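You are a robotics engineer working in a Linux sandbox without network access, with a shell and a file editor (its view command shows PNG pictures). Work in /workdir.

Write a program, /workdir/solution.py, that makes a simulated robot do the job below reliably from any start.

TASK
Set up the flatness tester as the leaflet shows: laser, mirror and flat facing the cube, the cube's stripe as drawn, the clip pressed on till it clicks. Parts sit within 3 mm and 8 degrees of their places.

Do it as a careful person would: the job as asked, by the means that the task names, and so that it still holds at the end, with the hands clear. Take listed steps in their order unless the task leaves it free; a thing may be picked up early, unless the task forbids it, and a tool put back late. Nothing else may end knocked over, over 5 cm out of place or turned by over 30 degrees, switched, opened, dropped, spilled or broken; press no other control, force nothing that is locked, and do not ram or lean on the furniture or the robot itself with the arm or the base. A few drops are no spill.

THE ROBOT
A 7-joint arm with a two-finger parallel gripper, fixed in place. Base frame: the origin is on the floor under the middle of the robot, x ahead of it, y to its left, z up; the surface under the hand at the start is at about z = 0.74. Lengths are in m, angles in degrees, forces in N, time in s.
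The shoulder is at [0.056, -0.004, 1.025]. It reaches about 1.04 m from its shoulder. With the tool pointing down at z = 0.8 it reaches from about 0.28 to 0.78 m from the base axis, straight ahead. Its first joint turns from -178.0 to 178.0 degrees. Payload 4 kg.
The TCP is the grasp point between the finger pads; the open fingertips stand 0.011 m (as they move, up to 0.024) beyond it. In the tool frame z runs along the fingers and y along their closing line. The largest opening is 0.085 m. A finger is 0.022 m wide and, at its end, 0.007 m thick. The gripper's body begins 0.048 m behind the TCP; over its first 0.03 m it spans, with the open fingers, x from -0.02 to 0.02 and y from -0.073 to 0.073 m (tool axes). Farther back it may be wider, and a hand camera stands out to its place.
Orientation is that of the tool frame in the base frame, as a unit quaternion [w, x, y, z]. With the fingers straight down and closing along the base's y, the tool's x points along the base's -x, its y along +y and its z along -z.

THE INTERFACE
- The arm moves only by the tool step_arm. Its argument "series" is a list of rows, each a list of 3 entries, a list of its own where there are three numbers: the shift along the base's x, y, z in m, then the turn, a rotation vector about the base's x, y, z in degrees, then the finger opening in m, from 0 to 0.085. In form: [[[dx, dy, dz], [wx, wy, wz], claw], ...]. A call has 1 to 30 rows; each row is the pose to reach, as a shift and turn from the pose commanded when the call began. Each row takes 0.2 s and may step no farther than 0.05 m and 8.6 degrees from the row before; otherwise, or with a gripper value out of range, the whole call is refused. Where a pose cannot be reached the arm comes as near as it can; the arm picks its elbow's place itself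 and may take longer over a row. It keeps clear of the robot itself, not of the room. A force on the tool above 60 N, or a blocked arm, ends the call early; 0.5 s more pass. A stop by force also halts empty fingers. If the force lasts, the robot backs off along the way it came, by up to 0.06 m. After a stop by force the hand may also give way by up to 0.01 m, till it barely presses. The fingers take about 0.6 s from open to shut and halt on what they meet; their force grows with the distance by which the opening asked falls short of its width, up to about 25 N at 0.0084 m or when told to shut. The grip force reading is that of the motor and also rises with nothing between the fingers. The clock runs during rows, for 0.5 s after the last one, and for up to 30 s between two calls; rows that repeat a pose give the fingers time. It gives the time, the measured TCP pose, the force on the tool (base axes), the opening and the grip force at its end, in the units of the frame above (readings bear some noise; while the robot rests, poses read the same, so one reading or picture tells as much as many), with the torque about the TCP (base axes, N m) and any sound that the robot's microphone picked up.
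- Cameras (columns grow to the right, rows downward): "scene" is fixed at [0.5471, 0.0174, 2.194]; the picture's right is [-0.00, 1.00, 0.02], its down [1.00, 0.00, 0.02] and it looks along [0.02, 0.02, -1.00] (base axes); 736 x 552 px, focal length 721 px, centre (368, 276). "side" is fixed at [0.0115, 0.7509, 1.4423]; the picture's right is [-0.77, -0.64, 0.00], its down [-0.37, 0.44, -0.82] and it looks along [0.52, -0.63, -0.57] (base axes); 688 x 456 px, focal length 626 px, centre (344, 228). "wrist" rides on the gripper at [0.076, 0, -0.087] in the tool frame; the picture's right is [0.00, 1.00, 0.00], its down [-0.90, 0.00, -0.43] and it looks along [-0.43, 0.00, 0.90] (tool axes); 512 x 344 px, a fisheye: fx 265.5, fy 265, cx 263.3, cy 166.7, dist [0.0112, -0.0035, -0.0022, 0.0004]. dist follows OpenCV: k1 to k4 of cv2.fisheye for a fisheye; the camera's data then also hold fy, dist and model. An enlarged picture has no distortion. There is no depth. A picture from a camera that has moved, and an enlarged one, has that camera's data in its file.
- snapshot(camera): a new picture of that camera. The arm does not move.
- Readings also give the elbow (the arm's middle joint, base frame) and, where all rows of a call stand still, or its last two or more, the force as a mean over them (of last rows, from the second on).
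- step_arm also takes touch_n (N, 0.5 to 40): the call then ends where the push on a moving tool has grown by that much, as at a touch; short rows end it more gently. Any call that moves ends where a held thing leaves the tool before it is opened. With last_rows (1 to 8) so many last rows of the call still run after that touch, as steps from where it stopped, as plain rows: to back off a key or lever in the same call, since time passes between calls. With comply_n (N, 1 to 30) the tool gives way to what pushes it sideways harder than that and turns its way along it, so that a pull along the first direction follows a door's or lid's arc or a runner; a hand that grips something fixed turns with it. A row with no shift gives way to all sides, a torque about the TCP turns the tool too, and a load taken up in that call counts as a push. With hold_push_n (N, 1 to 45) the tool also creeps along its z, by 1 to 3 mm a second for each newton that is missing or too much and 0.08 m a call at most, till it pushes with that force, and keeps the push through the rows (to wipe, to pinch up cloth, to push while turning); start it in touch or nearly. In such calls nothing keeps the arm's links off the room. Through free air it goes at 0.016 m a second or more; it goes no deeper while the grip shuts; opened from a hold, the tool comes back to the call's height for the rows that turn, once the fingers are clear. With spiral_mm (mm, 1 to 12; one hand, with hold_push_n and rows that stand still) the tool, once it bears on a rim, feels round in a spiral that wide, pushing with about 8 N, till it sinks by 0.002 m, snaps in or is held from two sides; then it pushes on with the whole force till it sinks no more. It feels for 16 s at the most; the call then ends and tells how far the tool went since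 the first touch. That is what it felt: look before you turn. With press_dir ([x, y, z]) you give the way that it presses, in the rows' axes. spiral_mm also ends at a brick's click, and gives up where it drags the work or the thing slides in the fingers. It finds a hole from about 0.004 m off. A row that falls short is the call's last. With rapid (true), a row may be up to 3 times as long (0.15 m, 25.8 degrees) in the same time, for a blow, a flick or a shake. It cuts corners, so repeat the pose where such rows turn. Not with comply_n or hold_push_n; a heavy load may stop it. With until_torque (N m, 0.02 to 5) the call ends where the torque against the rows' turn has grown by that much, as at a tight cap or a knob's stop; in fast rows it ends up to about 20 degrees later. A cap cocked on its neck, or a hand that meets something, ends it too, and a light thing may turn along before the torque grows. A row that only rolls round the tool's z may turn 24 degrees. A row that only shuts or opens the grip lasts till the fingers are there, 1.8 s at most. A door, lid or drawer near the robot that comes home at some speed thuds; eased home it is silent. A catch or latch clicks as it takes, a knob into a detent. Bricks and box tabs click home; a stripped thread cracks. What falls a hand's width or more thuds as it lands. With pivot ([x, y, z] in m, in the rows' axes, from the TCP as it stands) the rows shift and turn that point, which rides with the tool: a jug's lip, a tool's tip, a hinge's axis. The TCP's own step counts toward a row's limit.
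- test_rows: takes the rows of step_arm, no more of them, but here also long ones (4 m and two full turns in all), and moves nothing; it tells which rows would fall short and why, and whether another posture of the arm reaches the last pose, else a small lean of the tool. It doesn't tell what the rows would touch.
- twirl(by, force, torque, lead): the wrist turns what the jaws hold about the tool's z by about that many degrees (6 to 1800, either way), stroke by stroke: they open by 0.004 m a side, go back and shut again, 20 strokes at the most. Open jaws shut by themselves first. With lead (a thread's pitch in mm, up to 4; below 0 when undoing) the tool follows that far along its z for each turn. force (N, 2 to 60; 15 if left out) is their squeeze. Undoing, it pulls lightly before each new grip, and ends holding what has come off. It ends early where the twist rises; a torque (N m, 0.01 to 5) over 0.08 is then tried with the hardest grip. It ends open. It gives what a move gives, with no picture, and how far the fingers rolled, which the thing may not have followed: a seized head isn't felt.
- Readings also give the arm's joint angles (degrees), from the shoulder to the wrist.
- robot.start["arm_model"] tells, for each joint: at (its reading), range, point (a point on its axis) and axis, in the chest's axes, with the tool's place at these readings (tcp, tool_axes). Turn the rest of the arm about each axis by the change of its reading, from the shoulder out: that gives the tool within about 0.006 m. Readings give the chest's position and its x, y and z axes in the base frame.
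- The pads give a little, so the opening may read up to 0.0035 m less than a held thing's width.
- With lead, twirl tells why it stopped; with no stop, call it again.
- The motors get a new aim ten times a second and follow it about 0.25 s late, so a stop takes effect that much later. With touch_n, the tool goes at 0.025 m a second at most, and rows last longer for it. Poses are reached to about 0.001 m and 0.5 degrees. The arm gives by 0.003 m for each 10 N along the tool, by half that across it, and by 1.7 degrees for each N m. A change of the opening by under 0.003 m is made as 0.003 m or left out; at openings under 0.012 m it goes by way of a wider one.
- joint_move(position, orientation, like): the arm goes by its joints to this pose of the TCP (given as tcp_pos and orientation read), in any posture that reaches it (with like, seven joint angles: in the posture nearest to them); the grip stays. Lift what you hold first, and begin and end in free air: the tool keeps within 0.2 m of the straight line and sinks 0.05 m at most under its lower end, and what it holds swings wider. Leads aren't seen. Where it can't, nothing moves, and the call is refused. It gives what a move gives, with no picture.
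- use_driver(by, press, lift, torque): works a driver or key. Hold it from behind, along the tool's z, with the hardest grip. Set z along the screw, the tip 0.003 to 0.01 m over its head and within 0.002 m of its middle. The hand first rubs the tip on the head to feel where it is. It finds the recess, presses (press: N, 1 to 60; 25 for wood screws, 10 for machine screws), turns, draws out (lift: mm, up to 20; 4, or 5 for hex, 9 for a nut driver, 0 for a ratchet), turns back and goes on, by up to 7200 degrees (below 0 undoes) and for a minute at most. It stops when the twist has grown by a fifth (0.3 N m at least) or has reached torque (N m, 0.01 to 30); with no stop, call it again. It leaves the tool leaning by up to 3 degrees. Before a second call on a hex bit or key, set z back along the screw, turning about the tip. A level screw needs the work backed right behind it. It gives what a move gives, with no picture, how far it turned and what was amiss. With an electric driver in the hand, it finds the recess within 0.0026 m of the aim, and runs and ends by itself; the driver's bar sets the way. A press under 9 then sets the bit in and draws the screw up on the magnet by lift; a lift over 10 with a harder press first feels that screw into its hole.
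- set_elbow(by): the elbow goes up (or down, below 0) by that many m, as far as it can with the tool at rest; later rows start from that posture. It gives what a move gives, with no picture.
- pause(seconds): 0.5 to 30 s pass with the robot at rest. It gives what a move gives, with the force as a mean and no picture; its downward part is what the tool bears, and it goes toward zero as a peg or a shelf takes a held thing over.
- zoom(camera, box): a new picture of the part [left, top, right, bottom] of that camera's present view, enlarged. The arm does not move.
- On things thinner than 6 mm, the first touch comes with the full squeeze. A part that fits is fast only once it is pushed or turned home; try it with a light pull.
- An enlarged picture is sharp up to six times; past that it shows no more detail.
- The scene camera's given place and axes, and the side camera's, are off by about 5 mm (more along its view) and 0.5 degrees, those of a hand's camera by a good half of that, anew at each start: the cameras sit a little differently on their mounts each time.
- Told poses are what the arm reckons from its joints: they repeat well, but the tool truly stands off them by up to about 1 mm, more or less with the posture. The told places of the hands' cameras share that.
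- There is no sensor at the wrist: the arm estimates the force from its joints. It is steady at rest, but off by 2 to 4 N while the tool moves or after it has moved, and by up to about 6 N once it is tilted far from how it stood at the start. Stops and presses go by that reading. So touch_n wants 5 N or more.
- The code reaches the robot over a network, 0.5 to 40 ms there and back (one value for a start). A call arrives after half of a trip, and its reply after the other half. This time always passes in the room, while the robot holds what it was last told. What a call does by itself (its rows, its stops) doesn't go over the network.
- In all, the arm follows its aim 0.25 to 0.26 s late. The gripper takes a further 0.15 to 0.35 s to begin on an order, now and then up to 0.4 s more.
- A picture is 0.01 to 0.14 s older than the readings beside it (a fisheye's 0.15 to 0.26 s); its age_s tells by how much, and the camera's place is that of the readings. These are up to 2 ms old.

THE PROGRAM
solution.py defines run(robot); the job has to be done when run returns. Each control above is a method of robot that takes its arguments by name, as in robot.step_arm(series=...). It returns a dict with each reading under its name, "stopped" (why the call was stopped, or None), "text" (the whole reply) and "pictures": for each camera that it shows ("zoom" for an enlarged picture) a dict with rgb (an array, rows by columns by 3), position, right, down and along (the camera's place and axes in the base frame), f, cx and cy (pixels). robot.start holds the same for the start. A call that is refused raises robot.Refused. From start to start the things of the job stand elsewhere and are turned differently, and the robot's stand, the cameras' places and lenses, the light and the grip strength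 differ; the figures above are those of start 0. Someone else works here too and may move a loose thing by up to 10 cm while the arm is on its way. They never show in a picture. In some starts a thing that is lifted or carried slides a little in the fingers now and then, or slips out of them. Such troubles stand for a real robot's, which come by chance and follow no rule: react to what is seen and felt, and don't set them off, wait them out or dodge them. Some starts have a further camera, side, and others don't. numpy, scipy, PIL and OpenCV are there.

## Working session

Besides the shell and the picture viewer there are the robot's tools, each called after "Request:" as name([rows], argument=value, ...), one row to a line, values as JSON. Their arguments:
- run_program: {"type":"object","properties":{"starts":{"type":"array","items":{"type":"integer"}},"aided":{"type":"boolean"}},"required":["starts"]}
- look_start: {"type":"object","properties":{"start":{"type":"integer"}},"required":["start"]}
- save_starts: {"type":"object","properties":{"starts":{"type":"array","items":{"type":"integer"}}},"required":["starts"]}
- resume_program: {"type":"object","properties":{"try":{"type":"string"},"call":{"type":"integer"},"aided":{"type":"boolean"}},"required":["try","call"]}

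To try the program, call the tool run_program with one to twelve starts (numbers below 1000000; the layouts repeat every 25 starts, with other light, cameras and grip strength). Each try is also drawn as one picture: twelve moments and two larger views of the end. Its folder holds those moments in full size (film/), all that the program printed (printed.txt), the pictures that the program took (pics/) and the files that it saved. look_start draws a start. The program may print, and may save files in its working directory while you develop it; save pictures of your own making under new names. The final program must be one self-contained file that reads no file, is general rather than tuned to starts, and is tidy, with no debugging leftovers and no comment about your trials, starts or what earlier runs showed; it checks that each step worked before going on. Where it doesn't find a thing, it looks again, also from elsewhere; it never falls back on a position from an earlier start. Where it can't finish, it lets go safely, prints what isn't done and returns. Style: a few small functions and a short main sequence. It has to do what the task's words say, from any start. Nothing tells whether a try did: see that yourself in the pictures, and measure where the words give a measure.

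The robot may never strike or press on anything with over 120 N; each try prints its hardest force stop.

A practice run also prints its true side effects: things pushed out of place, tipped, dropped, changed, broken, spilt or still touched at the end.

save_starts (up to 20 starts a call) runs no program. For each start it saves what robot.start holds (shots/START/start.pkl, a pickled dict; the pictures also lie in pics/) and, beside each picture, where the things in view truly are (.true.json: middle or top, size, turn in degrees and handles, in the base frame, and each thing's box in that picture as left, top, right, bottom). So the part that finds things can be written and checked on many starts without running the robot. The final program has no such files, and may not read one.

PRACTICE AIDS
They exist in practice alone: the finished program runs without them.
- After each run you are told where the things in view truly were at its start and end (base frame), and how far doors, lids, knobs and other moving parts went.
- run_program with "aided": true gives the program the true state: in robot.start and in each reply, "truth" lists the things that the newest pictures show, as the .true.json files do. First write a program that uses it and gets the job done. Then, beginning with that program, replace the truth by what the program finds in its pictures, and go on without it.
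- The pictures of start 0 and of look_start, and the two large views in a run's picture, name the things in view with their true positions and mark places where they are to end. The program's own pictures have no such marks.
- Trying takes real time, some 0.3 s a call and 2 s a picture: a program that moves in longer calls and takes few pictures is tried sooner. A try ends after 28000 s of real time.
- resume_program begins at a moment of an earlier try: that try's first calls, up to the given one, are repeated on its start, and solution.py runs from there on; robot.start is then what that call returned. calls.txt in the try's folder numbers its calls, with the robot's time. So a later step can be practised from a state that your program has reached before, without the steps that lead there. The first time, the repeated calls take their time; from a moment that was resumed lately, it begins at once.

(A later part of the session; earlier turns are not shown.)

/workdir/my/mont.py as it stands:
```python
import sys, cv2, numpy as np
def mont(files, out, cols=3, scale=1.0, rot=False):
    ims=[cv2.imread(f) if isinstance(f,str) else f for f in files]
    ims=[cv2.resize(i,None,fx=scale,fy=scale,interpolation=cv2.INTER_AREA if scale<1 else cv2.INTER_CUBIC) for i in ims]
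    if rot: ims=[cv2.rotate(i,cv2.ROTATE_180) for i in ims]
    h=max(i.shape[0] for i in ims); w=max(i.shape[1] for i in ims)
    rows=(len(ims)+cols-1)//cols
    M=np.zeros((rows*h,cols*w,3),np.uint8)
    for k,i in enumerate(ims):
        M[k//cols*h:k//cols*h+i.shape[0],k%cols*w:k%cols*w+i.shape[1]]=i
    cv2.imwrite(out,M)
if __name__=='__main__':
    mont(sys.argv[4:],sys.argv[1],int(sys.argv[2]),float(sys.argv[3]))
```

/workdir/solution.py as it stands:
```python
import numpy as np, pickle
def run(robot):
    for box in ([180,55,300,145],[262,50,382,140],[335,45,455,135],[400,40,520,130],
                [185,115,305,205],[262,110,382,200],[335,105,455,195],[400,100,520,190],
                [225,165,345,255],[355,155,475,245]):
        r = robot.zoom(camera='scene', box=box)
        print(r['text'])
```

View /workdir/my/m1.png

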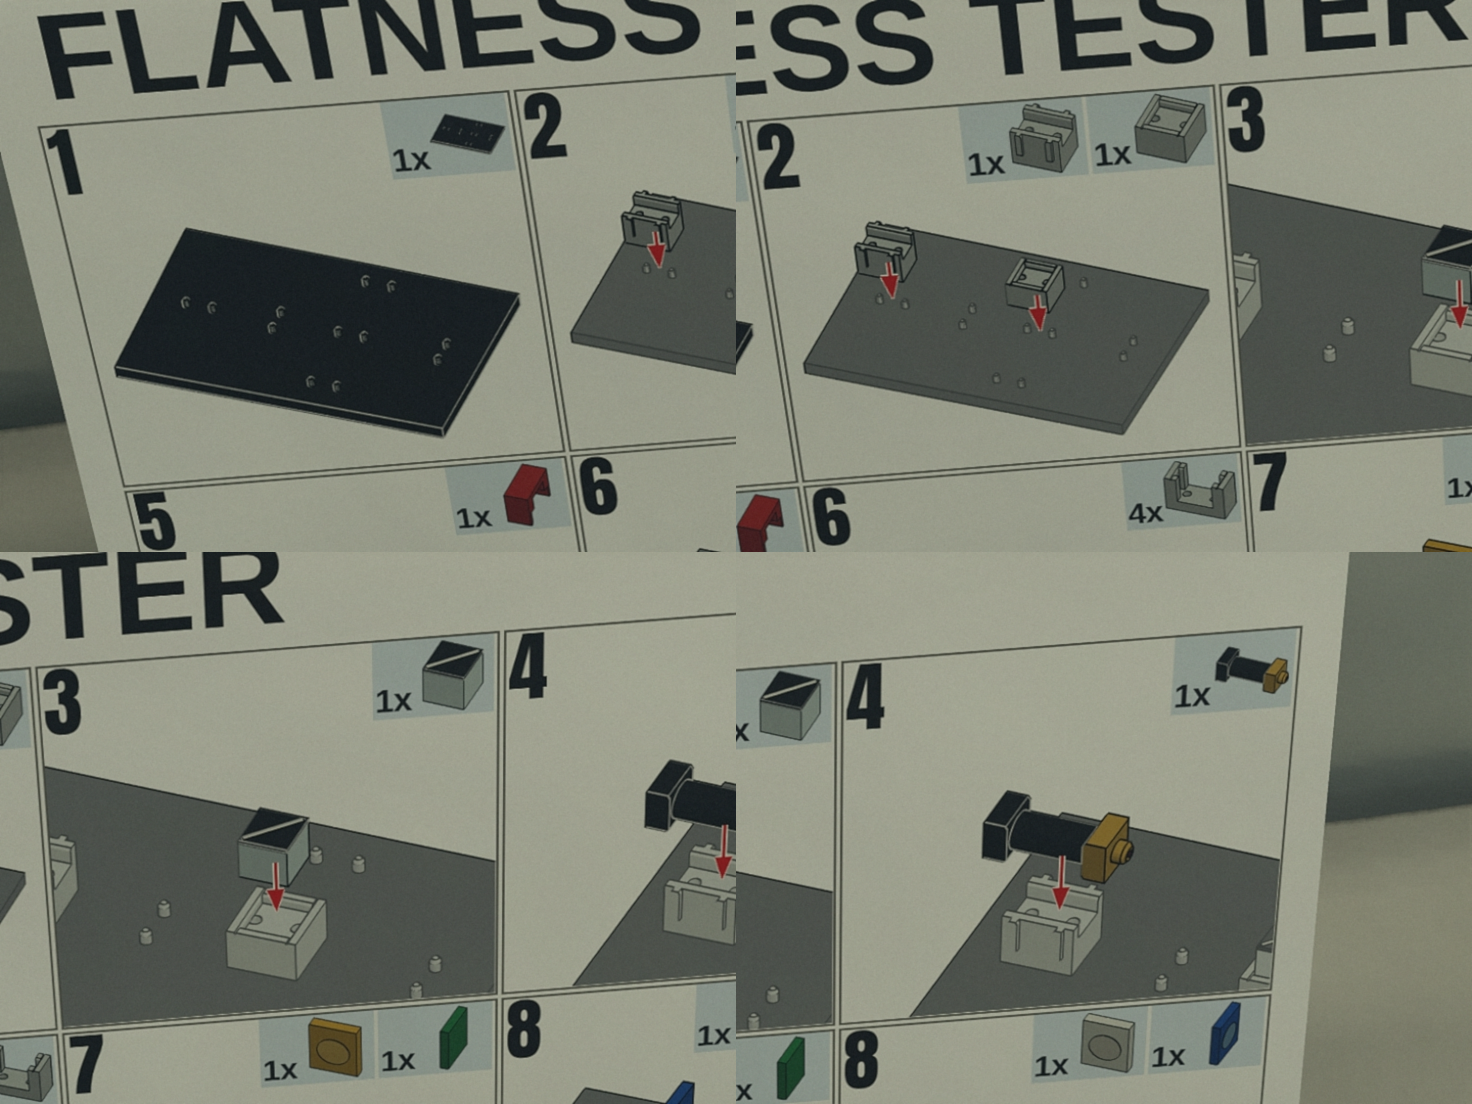

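View /workdir/my/m2.png

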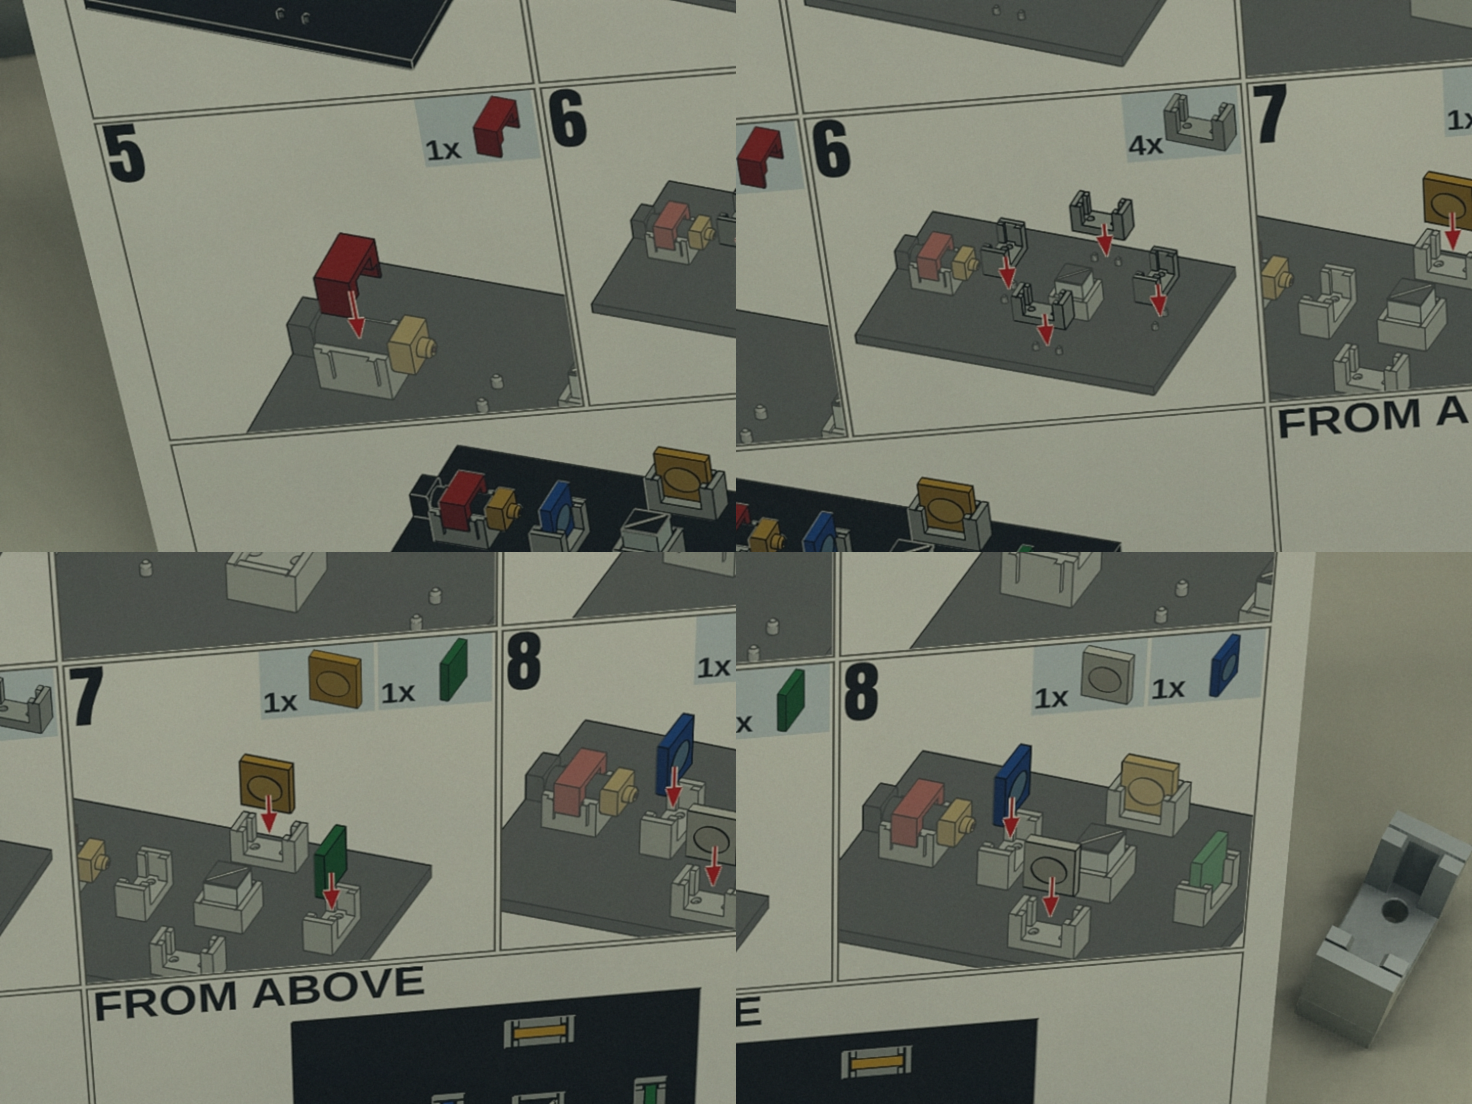

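View /workdir/my/m3.png

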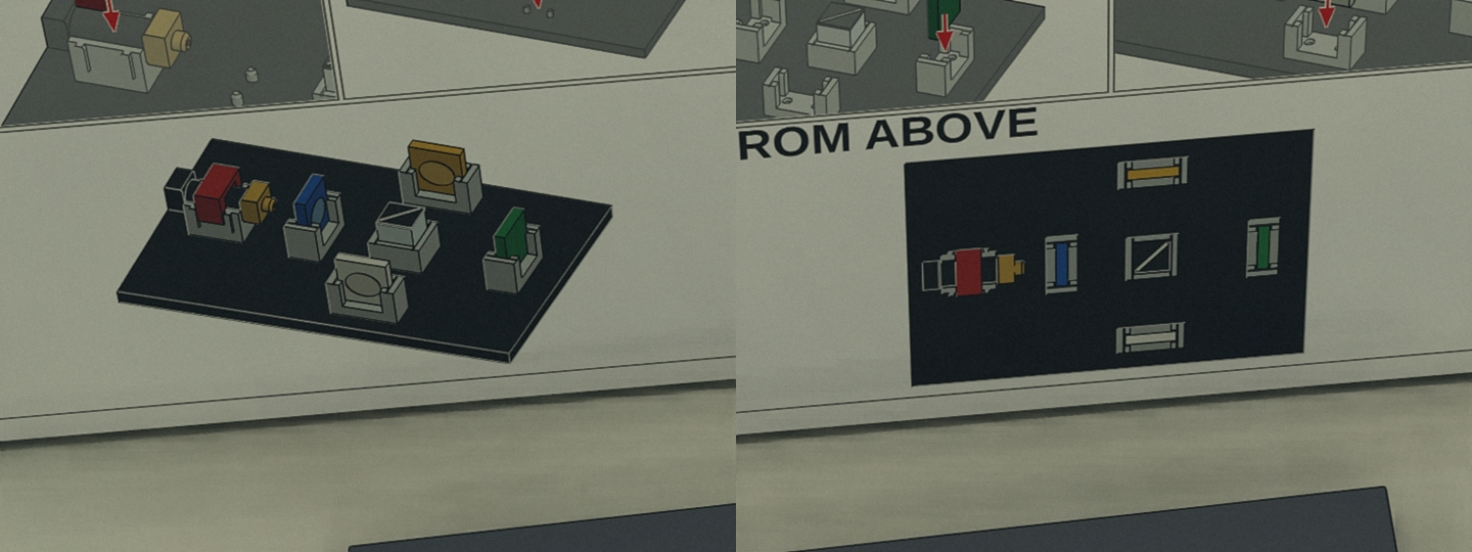

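```bash
cd /workdir; cat > my/base.py <<'EOF'
import numpy as np, pickle, time, cv2
from scipy.spatial.transform import Rotation as Rot

def Rz(a): return Rot.from_euler('z', a, degrees=True).as_matrix()
def Ry(a): return Rot.from_euler('y', a, degrees=True).as_matrix()
DOWN = np.diag([-1., 1., -1.])
def toolR(yaw, pitch=0): return Rz(yaw) @ Ry(pitch) @ DOWN
def q2R(q): return Rot.from_quat([q[1], q[2], q[3], q[0]]).as_matrix()
def project(pic, P):
    P = np.atleast_2d(P) - pic['position']
    c = P @ np.array([pic['right'], pic['down'], pic['along']]).T
    if 'dist' in pic:
        r = np.hypot(c[:, 0], c[:, 1]) + 1e-12
        t = np.arctan2(r, c[:, 2]); k = pic['dist']
        td = t * (1 + k[0]*t**2 + k[1]*t**4 + k[2]*t**6 + k[3]*t**8)
        return np.c_[pic['cx'] + pic['f']*td*c[:, 0]/r, pic['cy'] + pic['fy']*td*c[:, 1]/r]
    return np.c_[pic['cx'] + pic['f']*c[:, 0]/c[:, 2], pic['cy'] + pic['f']*c[:, 1]/c[:, 2]]

class Arm:
    def __init__(s, robot):
        s.robot = robot; s.r = robot.start; s.w = s.r['grip_width']; s.w = min(s.w, .085)
        s.p = np.array(s.r['tcp_pos']); s.R = q2R(s.r['orientation']); s.log = []
        s.wrist = robot.start['pictures'].get('wrist')
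    def go(s, p, R=None, w=None, step=.045, hold=1, **kw):
        R = s.R if R is None else R
        w = s.w if w is None else w
        p = np.array(p, float)
        while True:
            d = p - s.p; rv = Rot.from_matrix(R @ s.R.T).as_rotvec(degrees=True)
            n = max(1, int(np.ceil(max(np.linalg.norm(d)/step, np.linalg.norm(rv)/8))))
            m = min(n, 30 - hold)
            rows = [[list(d*(i+1)/n), list(rv*(i+1)/n), w] for i in range(m)]
            if m == n: rows += [rows[-1]]*hold
            t = time.time()
            s.r = s.robot.step_arm(series=rows, **kw)
            s.w = w
            if 'wrist' in s.r['pictures']: s.wrist = s.r['pictures']['wrist']
            if s.r['stopped']:
                s.p = np.array(s.r['tcp_pos']); s.R = q2R(s.r['orientation']); break
            s.p = s.p + d*m/n; s.R = Rot.from_rotvec(rv*m/n, degrees=True).as_matrix() @ s.R
            if m == n: break
        e = np.array(s.r['tcp_pos']) - p
        er = Rot.from_matrix(q2R(s.r['orientation']) @ R.T).as_rotvec(degrees=True)
        print('go', np.round(p, 4), 'err', np.round(e*1e3, 1), np.round(er, 2), 'F', s.r['force'], 'w', s.r['grip_width'], s.r['finger_force'], 'J', s.r['joint angles'], 't', s.r['clock'], s.r['stopped'], 'real %.1f' % (time.time()-t), list(s.r['pictures']))
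        return s.r
    def zoom(s, P, half=43, tag=''):
        if s.wrist is None or np.linalg.norm(s.wrist['position'] - (np.array(s.r['tcp_pos']) + q2R(s.r['orientation']) @ [.076, 0, -.087])) > .01:
            s.wrist = s.robot.snapshot(camera='wrist')['pictures']['wrist']
        u, v = project(s.wrist, P)[0]
        u = min(max(u, half), 512-half); v = min(max(v, half), 344-half)
        z = s.robot.zoom(camera='wrist', box=[u-half, v-half, u+half, v+half])
        pic = z['pictures']['zoom']
        s.log.append(dict(tag=tag, pic=pic, tcp=s.r['tcp_pos'], q=s.r['orientation'], J=s.r['joint angles'], w=s.r['grip_width']))
        return pic
    def save(s, name='log.pkl'):
        pickle.dump(s.log, open(name, 'wb'))
EOF
cat > my/e1.py <<'EOF'
def run(robot):
    a = Arm(robot)
    T = robot.start['truth']
    def th(n): return [t for t in T if t['name']==n][0]
    for n in ['slotted holder', 'cube seat', 'laser cradle', 'splitter cube', 'laser', 'laser clip']:
        t = th(n); c = np.array(t['centre'])
        for yaw, back, h in ((0, .076, .06), (0, 0.0, .06), (70, 0., .06)):
            R = toolR(yaw)
            p = c + Rz(yaw) @ [back*.6, 0, 0] + [0, 0, h]
            if n in ('cube seat',) and back > 0: p[0] -= .02
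            r = a.go(p + [0,0,.0], R)
            a.zoom(c, half=50 if n != 'laser' else 70, tag=n)
        if n == 'slotted holder': print(r['text'])
    a.save()
EOF
cat my/base.py my/e1.py > solution.py
```

```text
(no output)
```

Request:
run_program(starts=[9], aided=true)

```text
start 9: the program ran to its end; ended at 39 s after 54 calls; force stops 0; side effects: none; picture: runs/004_start9/film.png
truly, at the start (base frame, m): breadboard middle [0.618, 0.093, 0.752], turned -99.0 degrees; slotted holder middle [0.414, 0.086, 0.757], turned 83.0 degrees; gold flat middle [0.559, -0.123, 0.768], turned -79.0 degrees; slotted holder middle [0.83, -0.221, 0.757], turned -75.0 degrees; blue lens middle [0.596, -0.116, 0.768], turned -79.0 degrees; slotted holder middle [0.341, -0.068, 0.757], turned 157.0 degrees; white screen middle [0.634, -0.109, 0.768], turned -79.0 degrees; slotted holder middle [0.796, -0.121, 0.757], turned 136.0 degrees; green mirror middle [0.671, -0.102, 0.768], turned -79.0 degrees; cube seat middle [0.507, 0.354, 0.753], turned -83.0 degrees; splitter cube middle [0.686, 0.368, 0.752], turned -112.0 degrees; laser cradle middle [0.441, 0.165, 0.756], turned 93.0 degrees; laser middle [0.615, 0.334, 0.752], turned -13.0 degrees; laser clip middle [0.337, 0.294, 0.749], turned 58.0 degrees; slotted block middle [0.615, -0.113, 0.749], turned -79.0 degrees
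truly, at the end (base frame, m): breadboard middle [0.618, 0.093, 0.752], turned -99.0 degrees; slotted holder middle [0.414, 0.086, 0.757], turned 83.0 degrees; gold flat middle [0.559, -0.123, 0.768], turned -79.0 degrees; slotted holder middle [0.83, -0.221, 0.757], turned -75.0 degrees; blue lens middle [0.596, -0.116, 0.768], turned -79.0 degrees; slotted holder middle [0.341, -0.068, 0.757], turned 157.0 degrees; white screen middle [0.634, -0.109, 0.768], turned -79.0 degrees; slotted holder middle [0.796, -0.121, 0.757], turned 136.0 degrees; green mirror middle [0.671, -0.102, 0.768], turned -79.0 degrees; cube seat middle [0.507, 0.354, 0.753], turned -83.0 degrees; splitter cube middle [0.686, 0.368, 0.752], turned -112.0 degrees; laser cradle middle [0.441, 0.165, 0.756], turned 93.0 degrees; laser middle [0.615, 0.334, 0.752], turned -13.0 degrees; laser clip middle [0.337, 0.294, 0.749], turned 58.0 degrees; black plug middle [0.292, 0.463, 0.747], turned 0.0 degrees; red plug middle [0.339, 0.463, 0.747], turned 0.0 degrees
1, -1.3, -0.1] w 0.0852 0.1 J [10.4, 67.7, -65.9, 70.6, 60.5, 76.8, 107.2] t 8.5 None real 1.3 []
go [0.507 0.354 0.813] err [-0.2 -0.2 -0.5] [-0.11 -0.34  0.  ] F [0.2, -0.6, -1.0] w 0.0852 0.1 J [10.0, 66.1, -65.8, 76.0, 60.3, 74.7, 103.2] t 9.5 None real 0.5 []
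go [0.507 0.354 0.813] err [-0.2 -0.3 -0.4] [0.22 0.29 0.05] F [0.0, -0.2, -0.7] w 0.0852 0.1 J [8.0, 71.8, -75.9, 75.6, 68.3, 81.5, 170.4] t 12.2 None real 1.2 []
go [0.4866 0.165  0.816 ] err [-0.4 -0.3 -0. ] [-0.11 -0.23 -0.11] F [1.9, 0.3, 0.2] w 0.0852 0.1 J [-17.0, 59.7, -70.0, 101.1, 61.9, 67.3, 107.0] t 14.8 None real 1.1 []
go [0.441 0.165 0.816] err [-0.5 -0.7 -0.1] [-0.11 -0.34  0.  ] F [1.6, -0.4, -0.9] w 0.0852 0.1 J [-17.6, 56.7, -70.5, 109.4, 62.0, 63.6, 100.6] t 16.0 None real 0.6 []
go [0.441 0.165 0.816] err [-0.2 -0.5 -0.4] [ 0.09  0.07 -0.2 ] F [1.1, -0.6, -1.0] w 0.0852 0.1 J [-19.8, 65.7, -81.1, 109.1, 69.1, 74.4, 165.3] t 18.7 None real 1.2 []
go [0.7316 0.368  0.812 ] err [-29.5 -20.5   0.2] [ 0.   -0.34  6.77] F [-0.5, -0.5, -0.8] w 0.0852 0.2 J [28.1, 82.9, -63.4, 2.1, 63.3, 95.9, 156.8] t 21.9 None real 1.7 []
go [0.686 0.368 0.812] err [-29.3 -20.8  -0.1] [ 0.   -0.34  6.77] F [0.8, -1.5, -0.8] w 0.0852 0.0 J [16.5, 76.0, -64.7, 36.6, 61.7, 86.8, 137.6] t 23.4 None real 0.8 []
go [0.686 0.368 0.812] err [-29.4 -21.3  -0.1] [  0.35   0.1  -23.08] F [0.8, -0.2, -1.5] w 0.0852 0.1 J [15.3, 81.1, -83.8, 36.4, 79.5, 93.2, 175.3] t 25.4 None real 1.2 []
go [0.6606 0.334  0.812 ] err [-29.3 -20.5   0. ] [ -0.12  -0.23 -22.84] F [0.1, -0.1, -0.2] w 0.0852 0.1 J [7.7, 78.4, -80.5, 51.9, 75.3, 89.9, 98.4] t 28.1 None real 1.2 []
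go [0.615 0.334 0.812] err [-29.4 -20.9   0. ] [ -0.12  -0.23 -22.84] F [1.3, 0.1, -0.3] w 0.0852 0.0 J [4.6, 76.9, -81.3, 64.6, 74.7, 88.0, 89.2] t 29.3 None real 0.6 []
go [0.615 0.334 0.812] err [-29.2 -20.4   0.5] [  0.     0.   -22.87] F [-0.8, -0.8, 0.4] w 0.0852 0.1 J [4.5, 79.4, -86.3, 64.2, 78.8, 91.3, 158.6] t 31.9 None real 1.2 []
go [0.3826 0.294  0.809 ] err [-29.9 -21.    0. ] [  0.    -0.12 -22.96] F [-0.1, 0.3, -1.1] w 0.0852 0.1 J [4.7, 50.0, -61.0, 112.5, 56.2, 54.0, 61.8] t 34.6 None real 1.2 []
go [0.337 0.294 0.809] err [-29.4 -21.1  -0.2] [ -0.12  -0.35 -22.96] F [0.7, 0.3, -1.4] w 0.0852 0.0 J [8.1, 47.2, -60.8, 118.4, 56.6, 50.5, 54.4] t 35.8 None real 0.7 []
go [0.337 0.294 0.809] err [-29.3 -20.7  -0.6] [  0.35   0.1  -23.23] F [-0.1, -0.1, 0.0] w 0.0852 0.0 J [3.1, 57.4, -74.1, 118.3, 65.7, 62.4, 116.1] t 38.5 None real 1.3 []
```

```bash
cd /workdir; P=runs/004_start9; head -30 $P/printed.txt | cut -c1-400; ls $P $P/pics | head -30; python3 my/mont.py my/m1.png 3 1 $(ls $P/pics/*zoom.png | head -9); python3 my/mont.py my/m2.png 3 1 $(ls $P/pics/*zoom.png | tail -9)
```

```text
go [0.4596 0.086  0.817 ] err [-0.4 -0.1 -0.2] [0.   0.11 0.  ] F [0.4, 1.0, -1.1] w 0.0852 0.1 J [-29.9, 57.9, -72.7, 110.3, 62.9, 65.1, 110.7] t 2.0 None real 0.9 []
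go [0.414 0.086 0.817] err [ 0.2 -0.7 -0.1] [ 0.11 -0.11  0.  ] F [2.4, -0.4, -0.2] w 0.0852 0.0 J [-31.3, 54.8, -73.5, 118.7, 63.4, 61.3, 104.7] t 3.2 None real 0.6 []
go [0.414 0.086 0.817] err [-0.3  0.2 -0.2] [-0.19 -0.13  0.05] F [-0.3, -1.7, -1.1] w 0.0852 0.0 J [-32.7, 64.4, -83.9, 118.7, 69.8, 73.2, 168.5] t 5.8 None real 1.1 []
clock: 5.8
tcp_pos: [0.4137, 0.0862, 0.8168]
orientation: [0.0, -0.574, 0.819, -0.002]
force: [-0.3, -1.7, -1.1]
wrist_torque: [0.25, 0.01, 0.01]
grip_width: 0.0852
finger_force: 0.0
joint angles: [-32.7, 64.4, -83.9, 118.7, 69.8, 73.2, 168.5]
elbow: [0.3709, -0.213, 1.2118]
joints allow a turn about the tool's z of: [360.0, -10.0]
chest position: [-0.0, -0.0002, 1.0247]
chest axes: [[1.0, 0.0, 0.0], [0.0, 1.0, 0.0], [0.0, 0.0, 1.0]]
go [0.5326 0.354  0.813 ] err [-0.5 -0.2  0.2] [-0.23 -0.23 -0.11] F [-0.1, -1.3, -0.1] w 0.0852 0.1 J [10.4, 67.7, -65.9, 70.6, 60.5, 76.8, 107.2] t 8.5 None real 1.3 []
go [0.507 0.354 0.813] err [-0.2 -0.2 -0.5] [-0.11 -0.34  0.  ] F [0.2, -0.6, -1.0] w 0.0852 0.1 J [10.0, 66.1, -65.8, 76.0, 60.3, 74.7, 103.2] t 9.5 None real 0.5 []
go [0.507 0.354 0.813] err [-0.2 -0.3 -0.4] [0.22 0.29 0.05] F [0.0, -0.2, -0.7] w 0.0852 0.1 J [8.0, 71.8, -75.9, 75.6, 68.3, 81.5, 170.4] t 12.2 None real 1.2 []
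go [0.4866 0.165  0.816 ] err [-0.4 -0.3 -0. ] [-0.11 -0.23 -0.11] F [1.9, 0.3, 0.2] w 0.0852 0.1 J [-17.0, 59.7, -70.0, 101.1, 61.9, 67.3, 107.0] t 14.8 None real 1.1 []
go [0.441 0.165 0.816] err [-0.5 -0.7 -0.1] [-0.11 -0.34  0.  ] F [1.6, -0.4, -0.9] w 0.0852 0.1 J [-17.6, 56.7, -70.5, 109.4, 62.0, 63.6, 100.6] t 16.0 None real 0.6 []
go [0.441 0.165 0.816] err [-0.2 -0.5 -0.4] [ 0.09  0.07 -0.2 ] F [1.1, -0.6, -1.0] w 0.0852 0.1 J [-19.8, 65.7, -81.1, 109.1, 69.1, 74.4, 165.3] t 18.7 None real 1.2 []
go [0.7316 0.368  0.812 ] err [-29.5 -20.5   0.2] [ 0.   -0.34  6.77] F [-0.5, -0.5, -0.8] w 0.0852 0.2 J [28.1, 82.9, -63.4, 2.1, 63.3, 95.9, 156.8] t 21.9 None real 1.7 []
go [0.686 0.368 0.812] err [-29.3 -20.8  -0.1] [ 0.   -0.34  6.77] F [0.8, -1.5, -0.8] w 0.0852 0.0 J [16.5, 76.0, -64.7, 36.6, 61.7, 86.8, 137.6] t 23.4 None real 0.8 []
go [0.686 0.368 0.812] err [-29.4 -21.3  -0.1] [  0.35   0.1  -23.08] F [0.8, -0.2, -1.5] w 0.0852 0.1 J [15.3, 81.1, -83.8, 36.4, 79.5, 93.2, 175.3] t 25.4 None real 1.2 []
go [0.6606 0.334  0.812 ] err [-29.3 -20.5   0. ] [ -0.12  -0.23 -22.84] F [0.1, -0.1, -0.2] w 0.0852 0.1 J [7.7, 78.4, -80.5, 51.9, 75.3, 89.9, 98.4] t 28.1 None real 1.2 []
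go [0.615 0.334 0.812] err [-29.4 -20.9   0. ] [ -0.12  -0.23 -22.84] F [1.3, 0.1, -0.3] w 0.0852 0.0 J [4.6, 76.9, -81.3, 64.6, 74.7, 88.0, 89.2] t 29.3 None real 0.6 []
go [0.615 0.334 0.812] err [-29.2 -20.4   0.5] [  0.     0.   -22.87] F [-0.8, -0.8, 0.4] w 0.0852 0.1 J [4.5, 79.4, -86.3, 64.2, 78.8, 91.3, 158.6] t 31.9 None real 1.2 []
go [0.3826 0.294  0.809 ] err [-29.9 -21.    0. ] [  0.    -0.12 -22.96] F [-0.1, 0.3, -1.1] w 0.0852 0.1 J [4.7, 50.0, -61.0, 112.5, 56.2, 54.0, 61.8] t 34.6 None real 1.2 []
go [0.337 0.294 0.809] err [-29.4 -21.1  -0.2] [ -0.12  -0.35 -22.96] F [0.7, 0.3, -1.4] w 0.0852 0.0 J [8.1, 47.2, -60.8, 118.4, 56.6, 50.5, 54.4] t 35.8 None real 0.7 []
go [0.337 0.294 0.809] err [-29.3 -20.7  -0.6] [  0.35   0.1  -23.23] F [-0.1, -0.1, 0.0] w 0.0852 0.0 J [3.1, 57.4, -74.1, 118.3, 65.7, 62.4, 116.1] t 38.5 None real 1.3 []
runs/004_start9:
calls.txt
film
film.png
log.pkl
pics
printed.txt
solution.py

runs/004_start9/pics:
000_scene.json
000_scene.png
000_side.json
000_side.png
000_wrist.json
000_wrist.png
002_wrist.json
002_wrist.png
003_zoom.json
003_zoom.png
005_wrist.json
005_wrist.png
006_zoom.json
006_zoom.png
009_wrist.json
009_wrist.png
010_zoom.json
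010_zoom.png
012_wrist.json
012_wrist.png
```

View /workdir/my/m1.png

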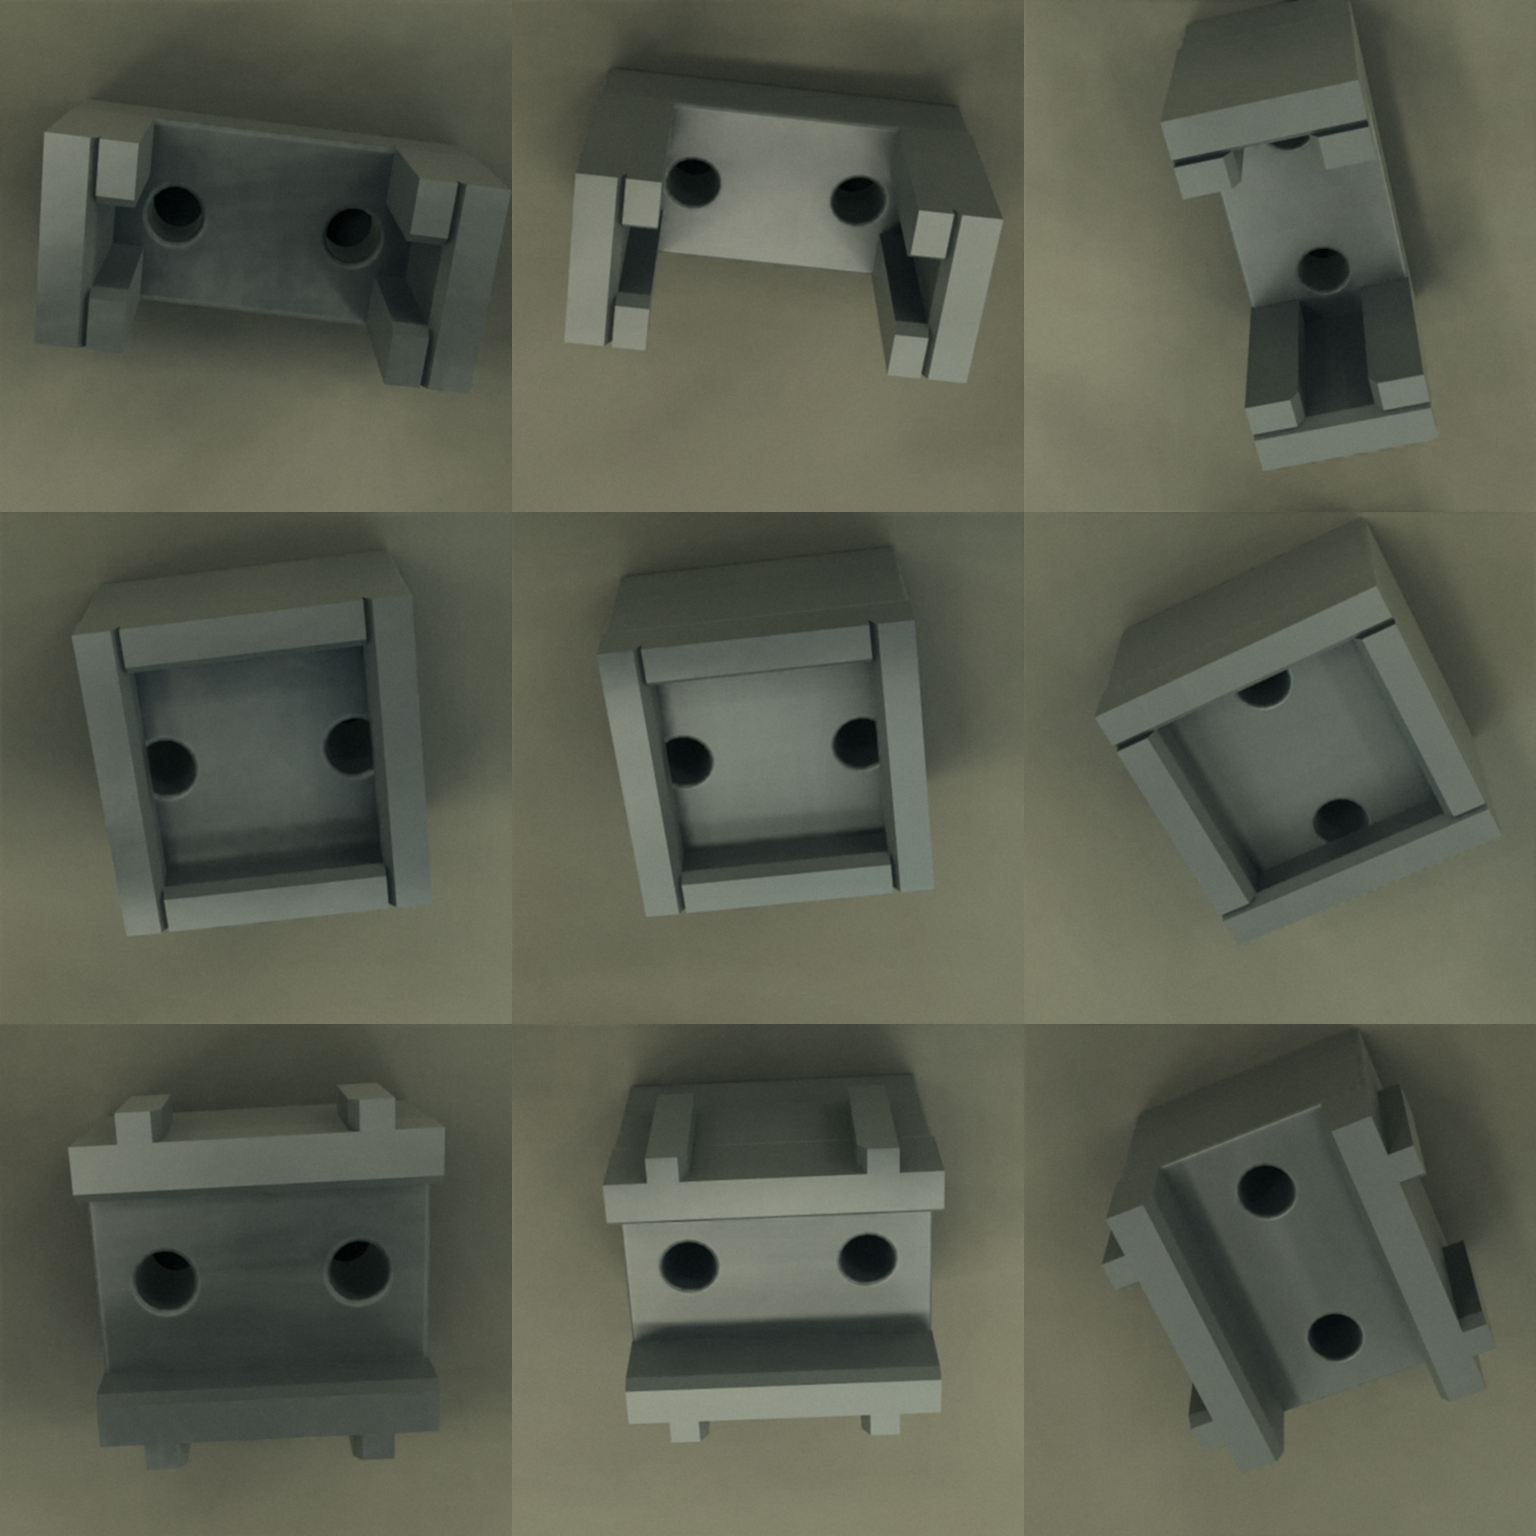

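View /workdir/my/m2.png

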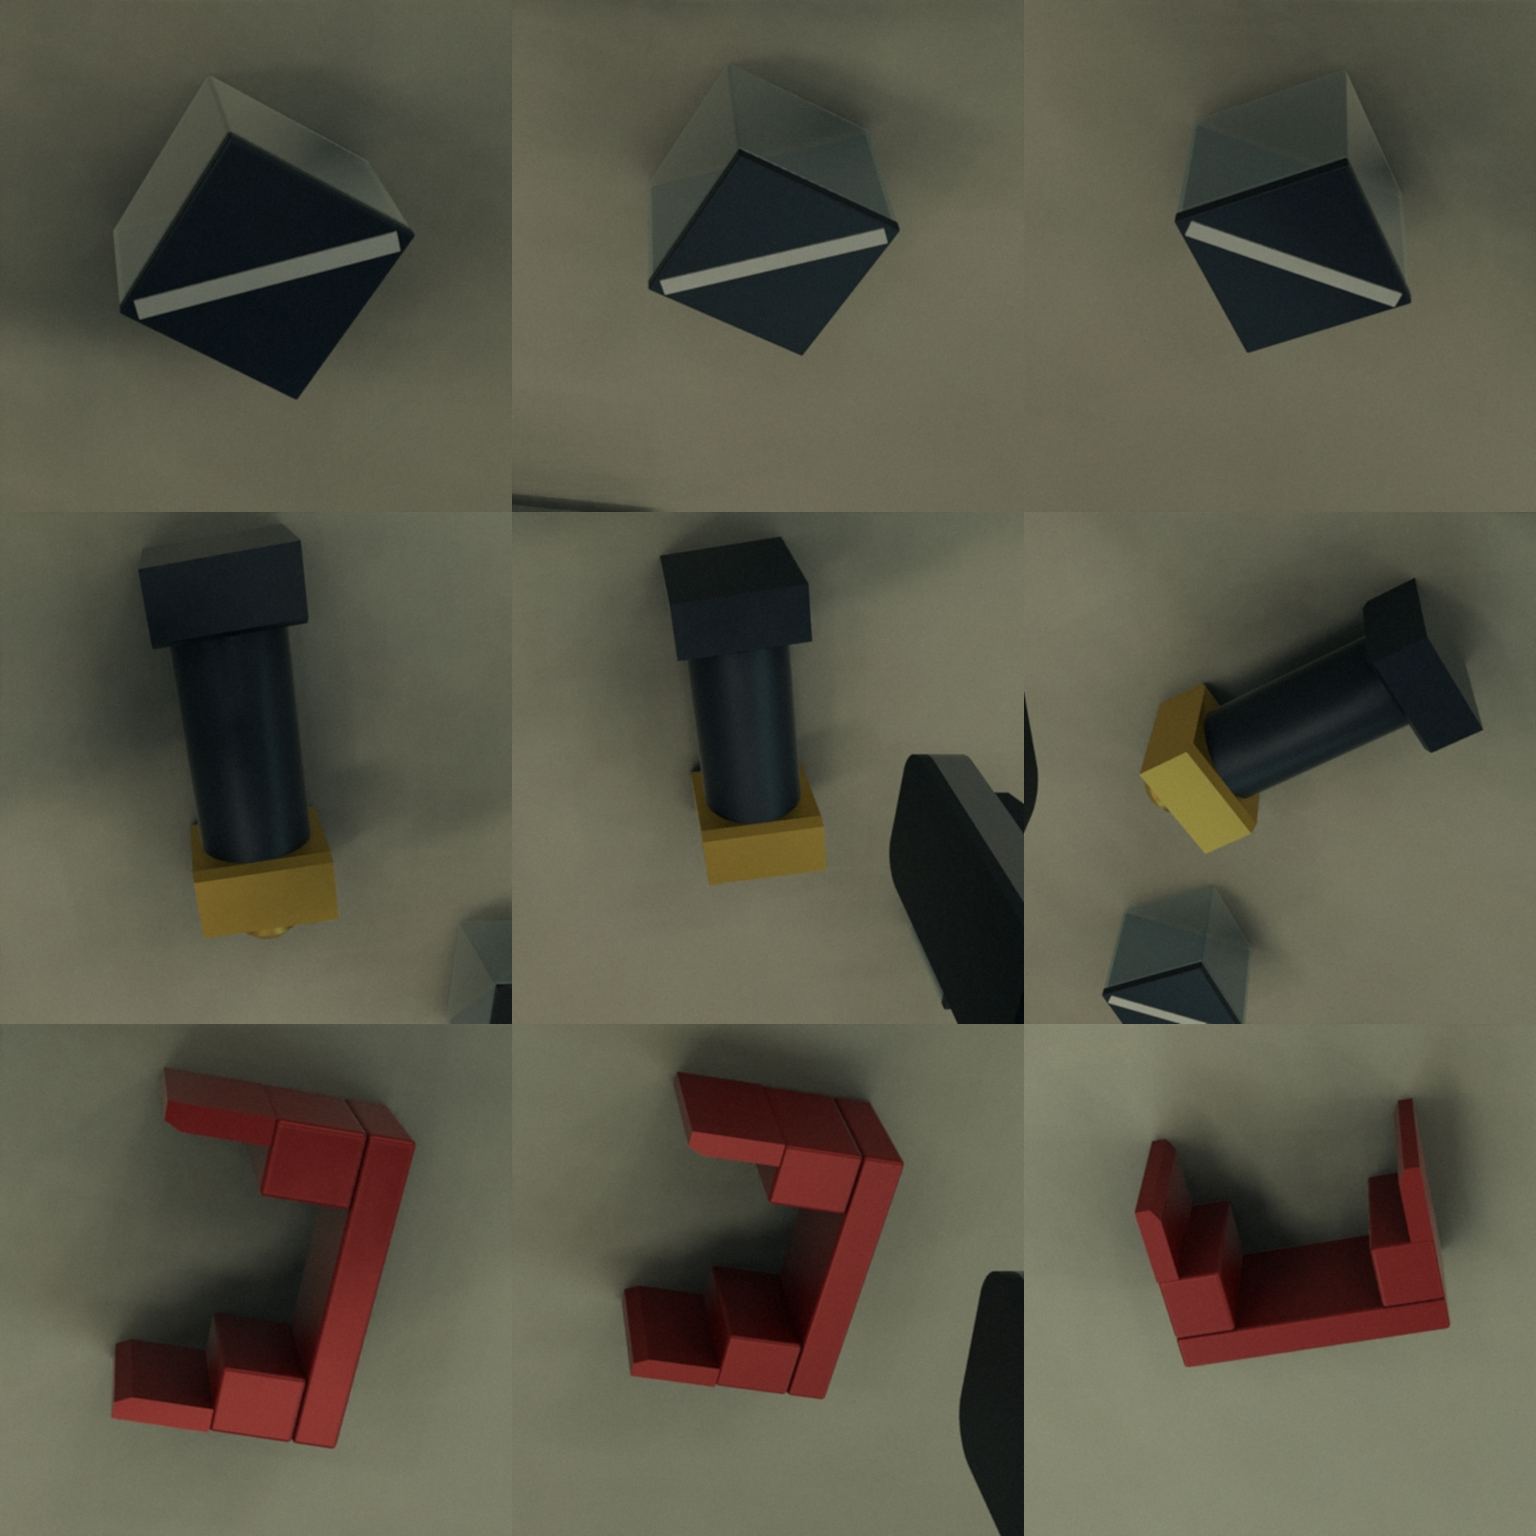

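```bash
cd /workdir; cat > my/ortho.py <<'EOF'
import sys; sys.path.insert(0,'/workdir/my')
from base import *
from mont import mont
import json
def ortho(pic, z=.74, x0=.15,x1=1.15,y0=-.7,y1=.9,res=.0022):
    xs=np.arange(x1,x0,-res); ys=np.arange(y1,y0,-res)
    X,Y=np.meshgrid(xs,ys,indexing='ij')
    uv=project(pic,np.c_[X.ravel(),Y.ravel(),np.full(X.size,z)]).astype(np.float32)
    im=cv2.remap(pic['rgb'][:,:,::-1].copy(),uv[:,0].reshape(X.shape)-.5,uv[:,1].reshape(X.shape)-.5,cv2.INTER_LINEAR)
    c=(int((y1-0)/res),int((x1-.06)/res))
    cv2.circle(im,c,int(.72/res),(0,255,255),1)
    return im
if __name__=='__main__':
    ims=[]
    for s in range(12):
        st=pickle.load(open(f'/workdir/shots/{s}/start.pkl','rb'))
        im=ortho(st['pictures']['scene']); cv2.putText(im,str(s),(5,25),0,1,(0,0,255),2); ims.append(im)
        seen={}
        for cam in ('scene','wrist','side'):
            for t in json.load(open(f'/workdir/shots/{s}/pics/000_{cam}.true.json'))['things']:
                if not any(k in t['name'] for k in ('holder','gold flat','lens','screen','mirror','cube','laser','breadboard','slotted')):
                    seen[t['name']+str(t['centre'])]=(t['size'],t['yaw'],t['tilt'],t['foot_top_z'])
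        print(s,seen)
    mont(ims[:6],'/workdir/my/m1.png',2); mont(ims[6:],'/workdir/my/m2.png',2)
EOF
python3 my/ortho.py
```

```text
0 {}
1 {'disk rest[0.555, -0.405, 0.752]': ([0.022, 0.022, 0.024], 90.0, 0, [0.74, 0.764])}
2 {}
3 {'disk rest[0.555, -0.305, 0.752]': ([0.022, 0.022, 0.024], 90.0, 0, [0.74, 0.764])}
4 {'blue plug[0.483, 0.413, 0.747]': ([0.015, 0.015, 0.044], 0.0, 90, [0.737, 0.757]), 'green plug[0.436, 0.413, 0.747]': ([0.015, 0.015, 0.044], 0.0, 90, [0.737, 0.757])}
5 {'disk rest[0.505, -0.21, 0.752]': ([0.022, 0.022, 0.024], 90.0, 0, [0.74, 0.764]), 'disk rest[0.505, -0.155, 0.752]': ([0.022, 0.022, 0.024], 90.0, 0, [0.74, 0.764])}
6 {'disk rest[0.605, -0.405, 0.752]': ([0.022, 0.022, 0.024], 90.0, 0, [0.74, 0.764]), 'disk rest[0.605, -0.46, 0.752]': ([0.022, 0.022, 0.024], 90.0, 0, [0.74, 0.764])}
7 {'disk rest[0.505, -0.255, 0.752]': ([0.022, 0.022, 0.024], 90.0, 0, [0.74, 0.764]), 'disk rest[0.505, -0.31, 0.752]': ([0.022, 0.022, 0.024], 90.0, 0, [0.74, 0.764])}
8 {'black plug[0.342, 0.463, 0.747]': ([0.015, 0.015, 0.044], 0.0, 90, [0.737, 0.757]), 'yellow plug[0.295, 0.463, 0.747]': ([0.015, 0.015, 0.044], 0.0, 90, [0.737, 0.757])}
9 {}
10 {'leaflet[0.857, 0.02, 0.873]': ([0.42, 0.193, 0.265], -92.0, 0, [0.74, 1.005])}
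11 {}
```

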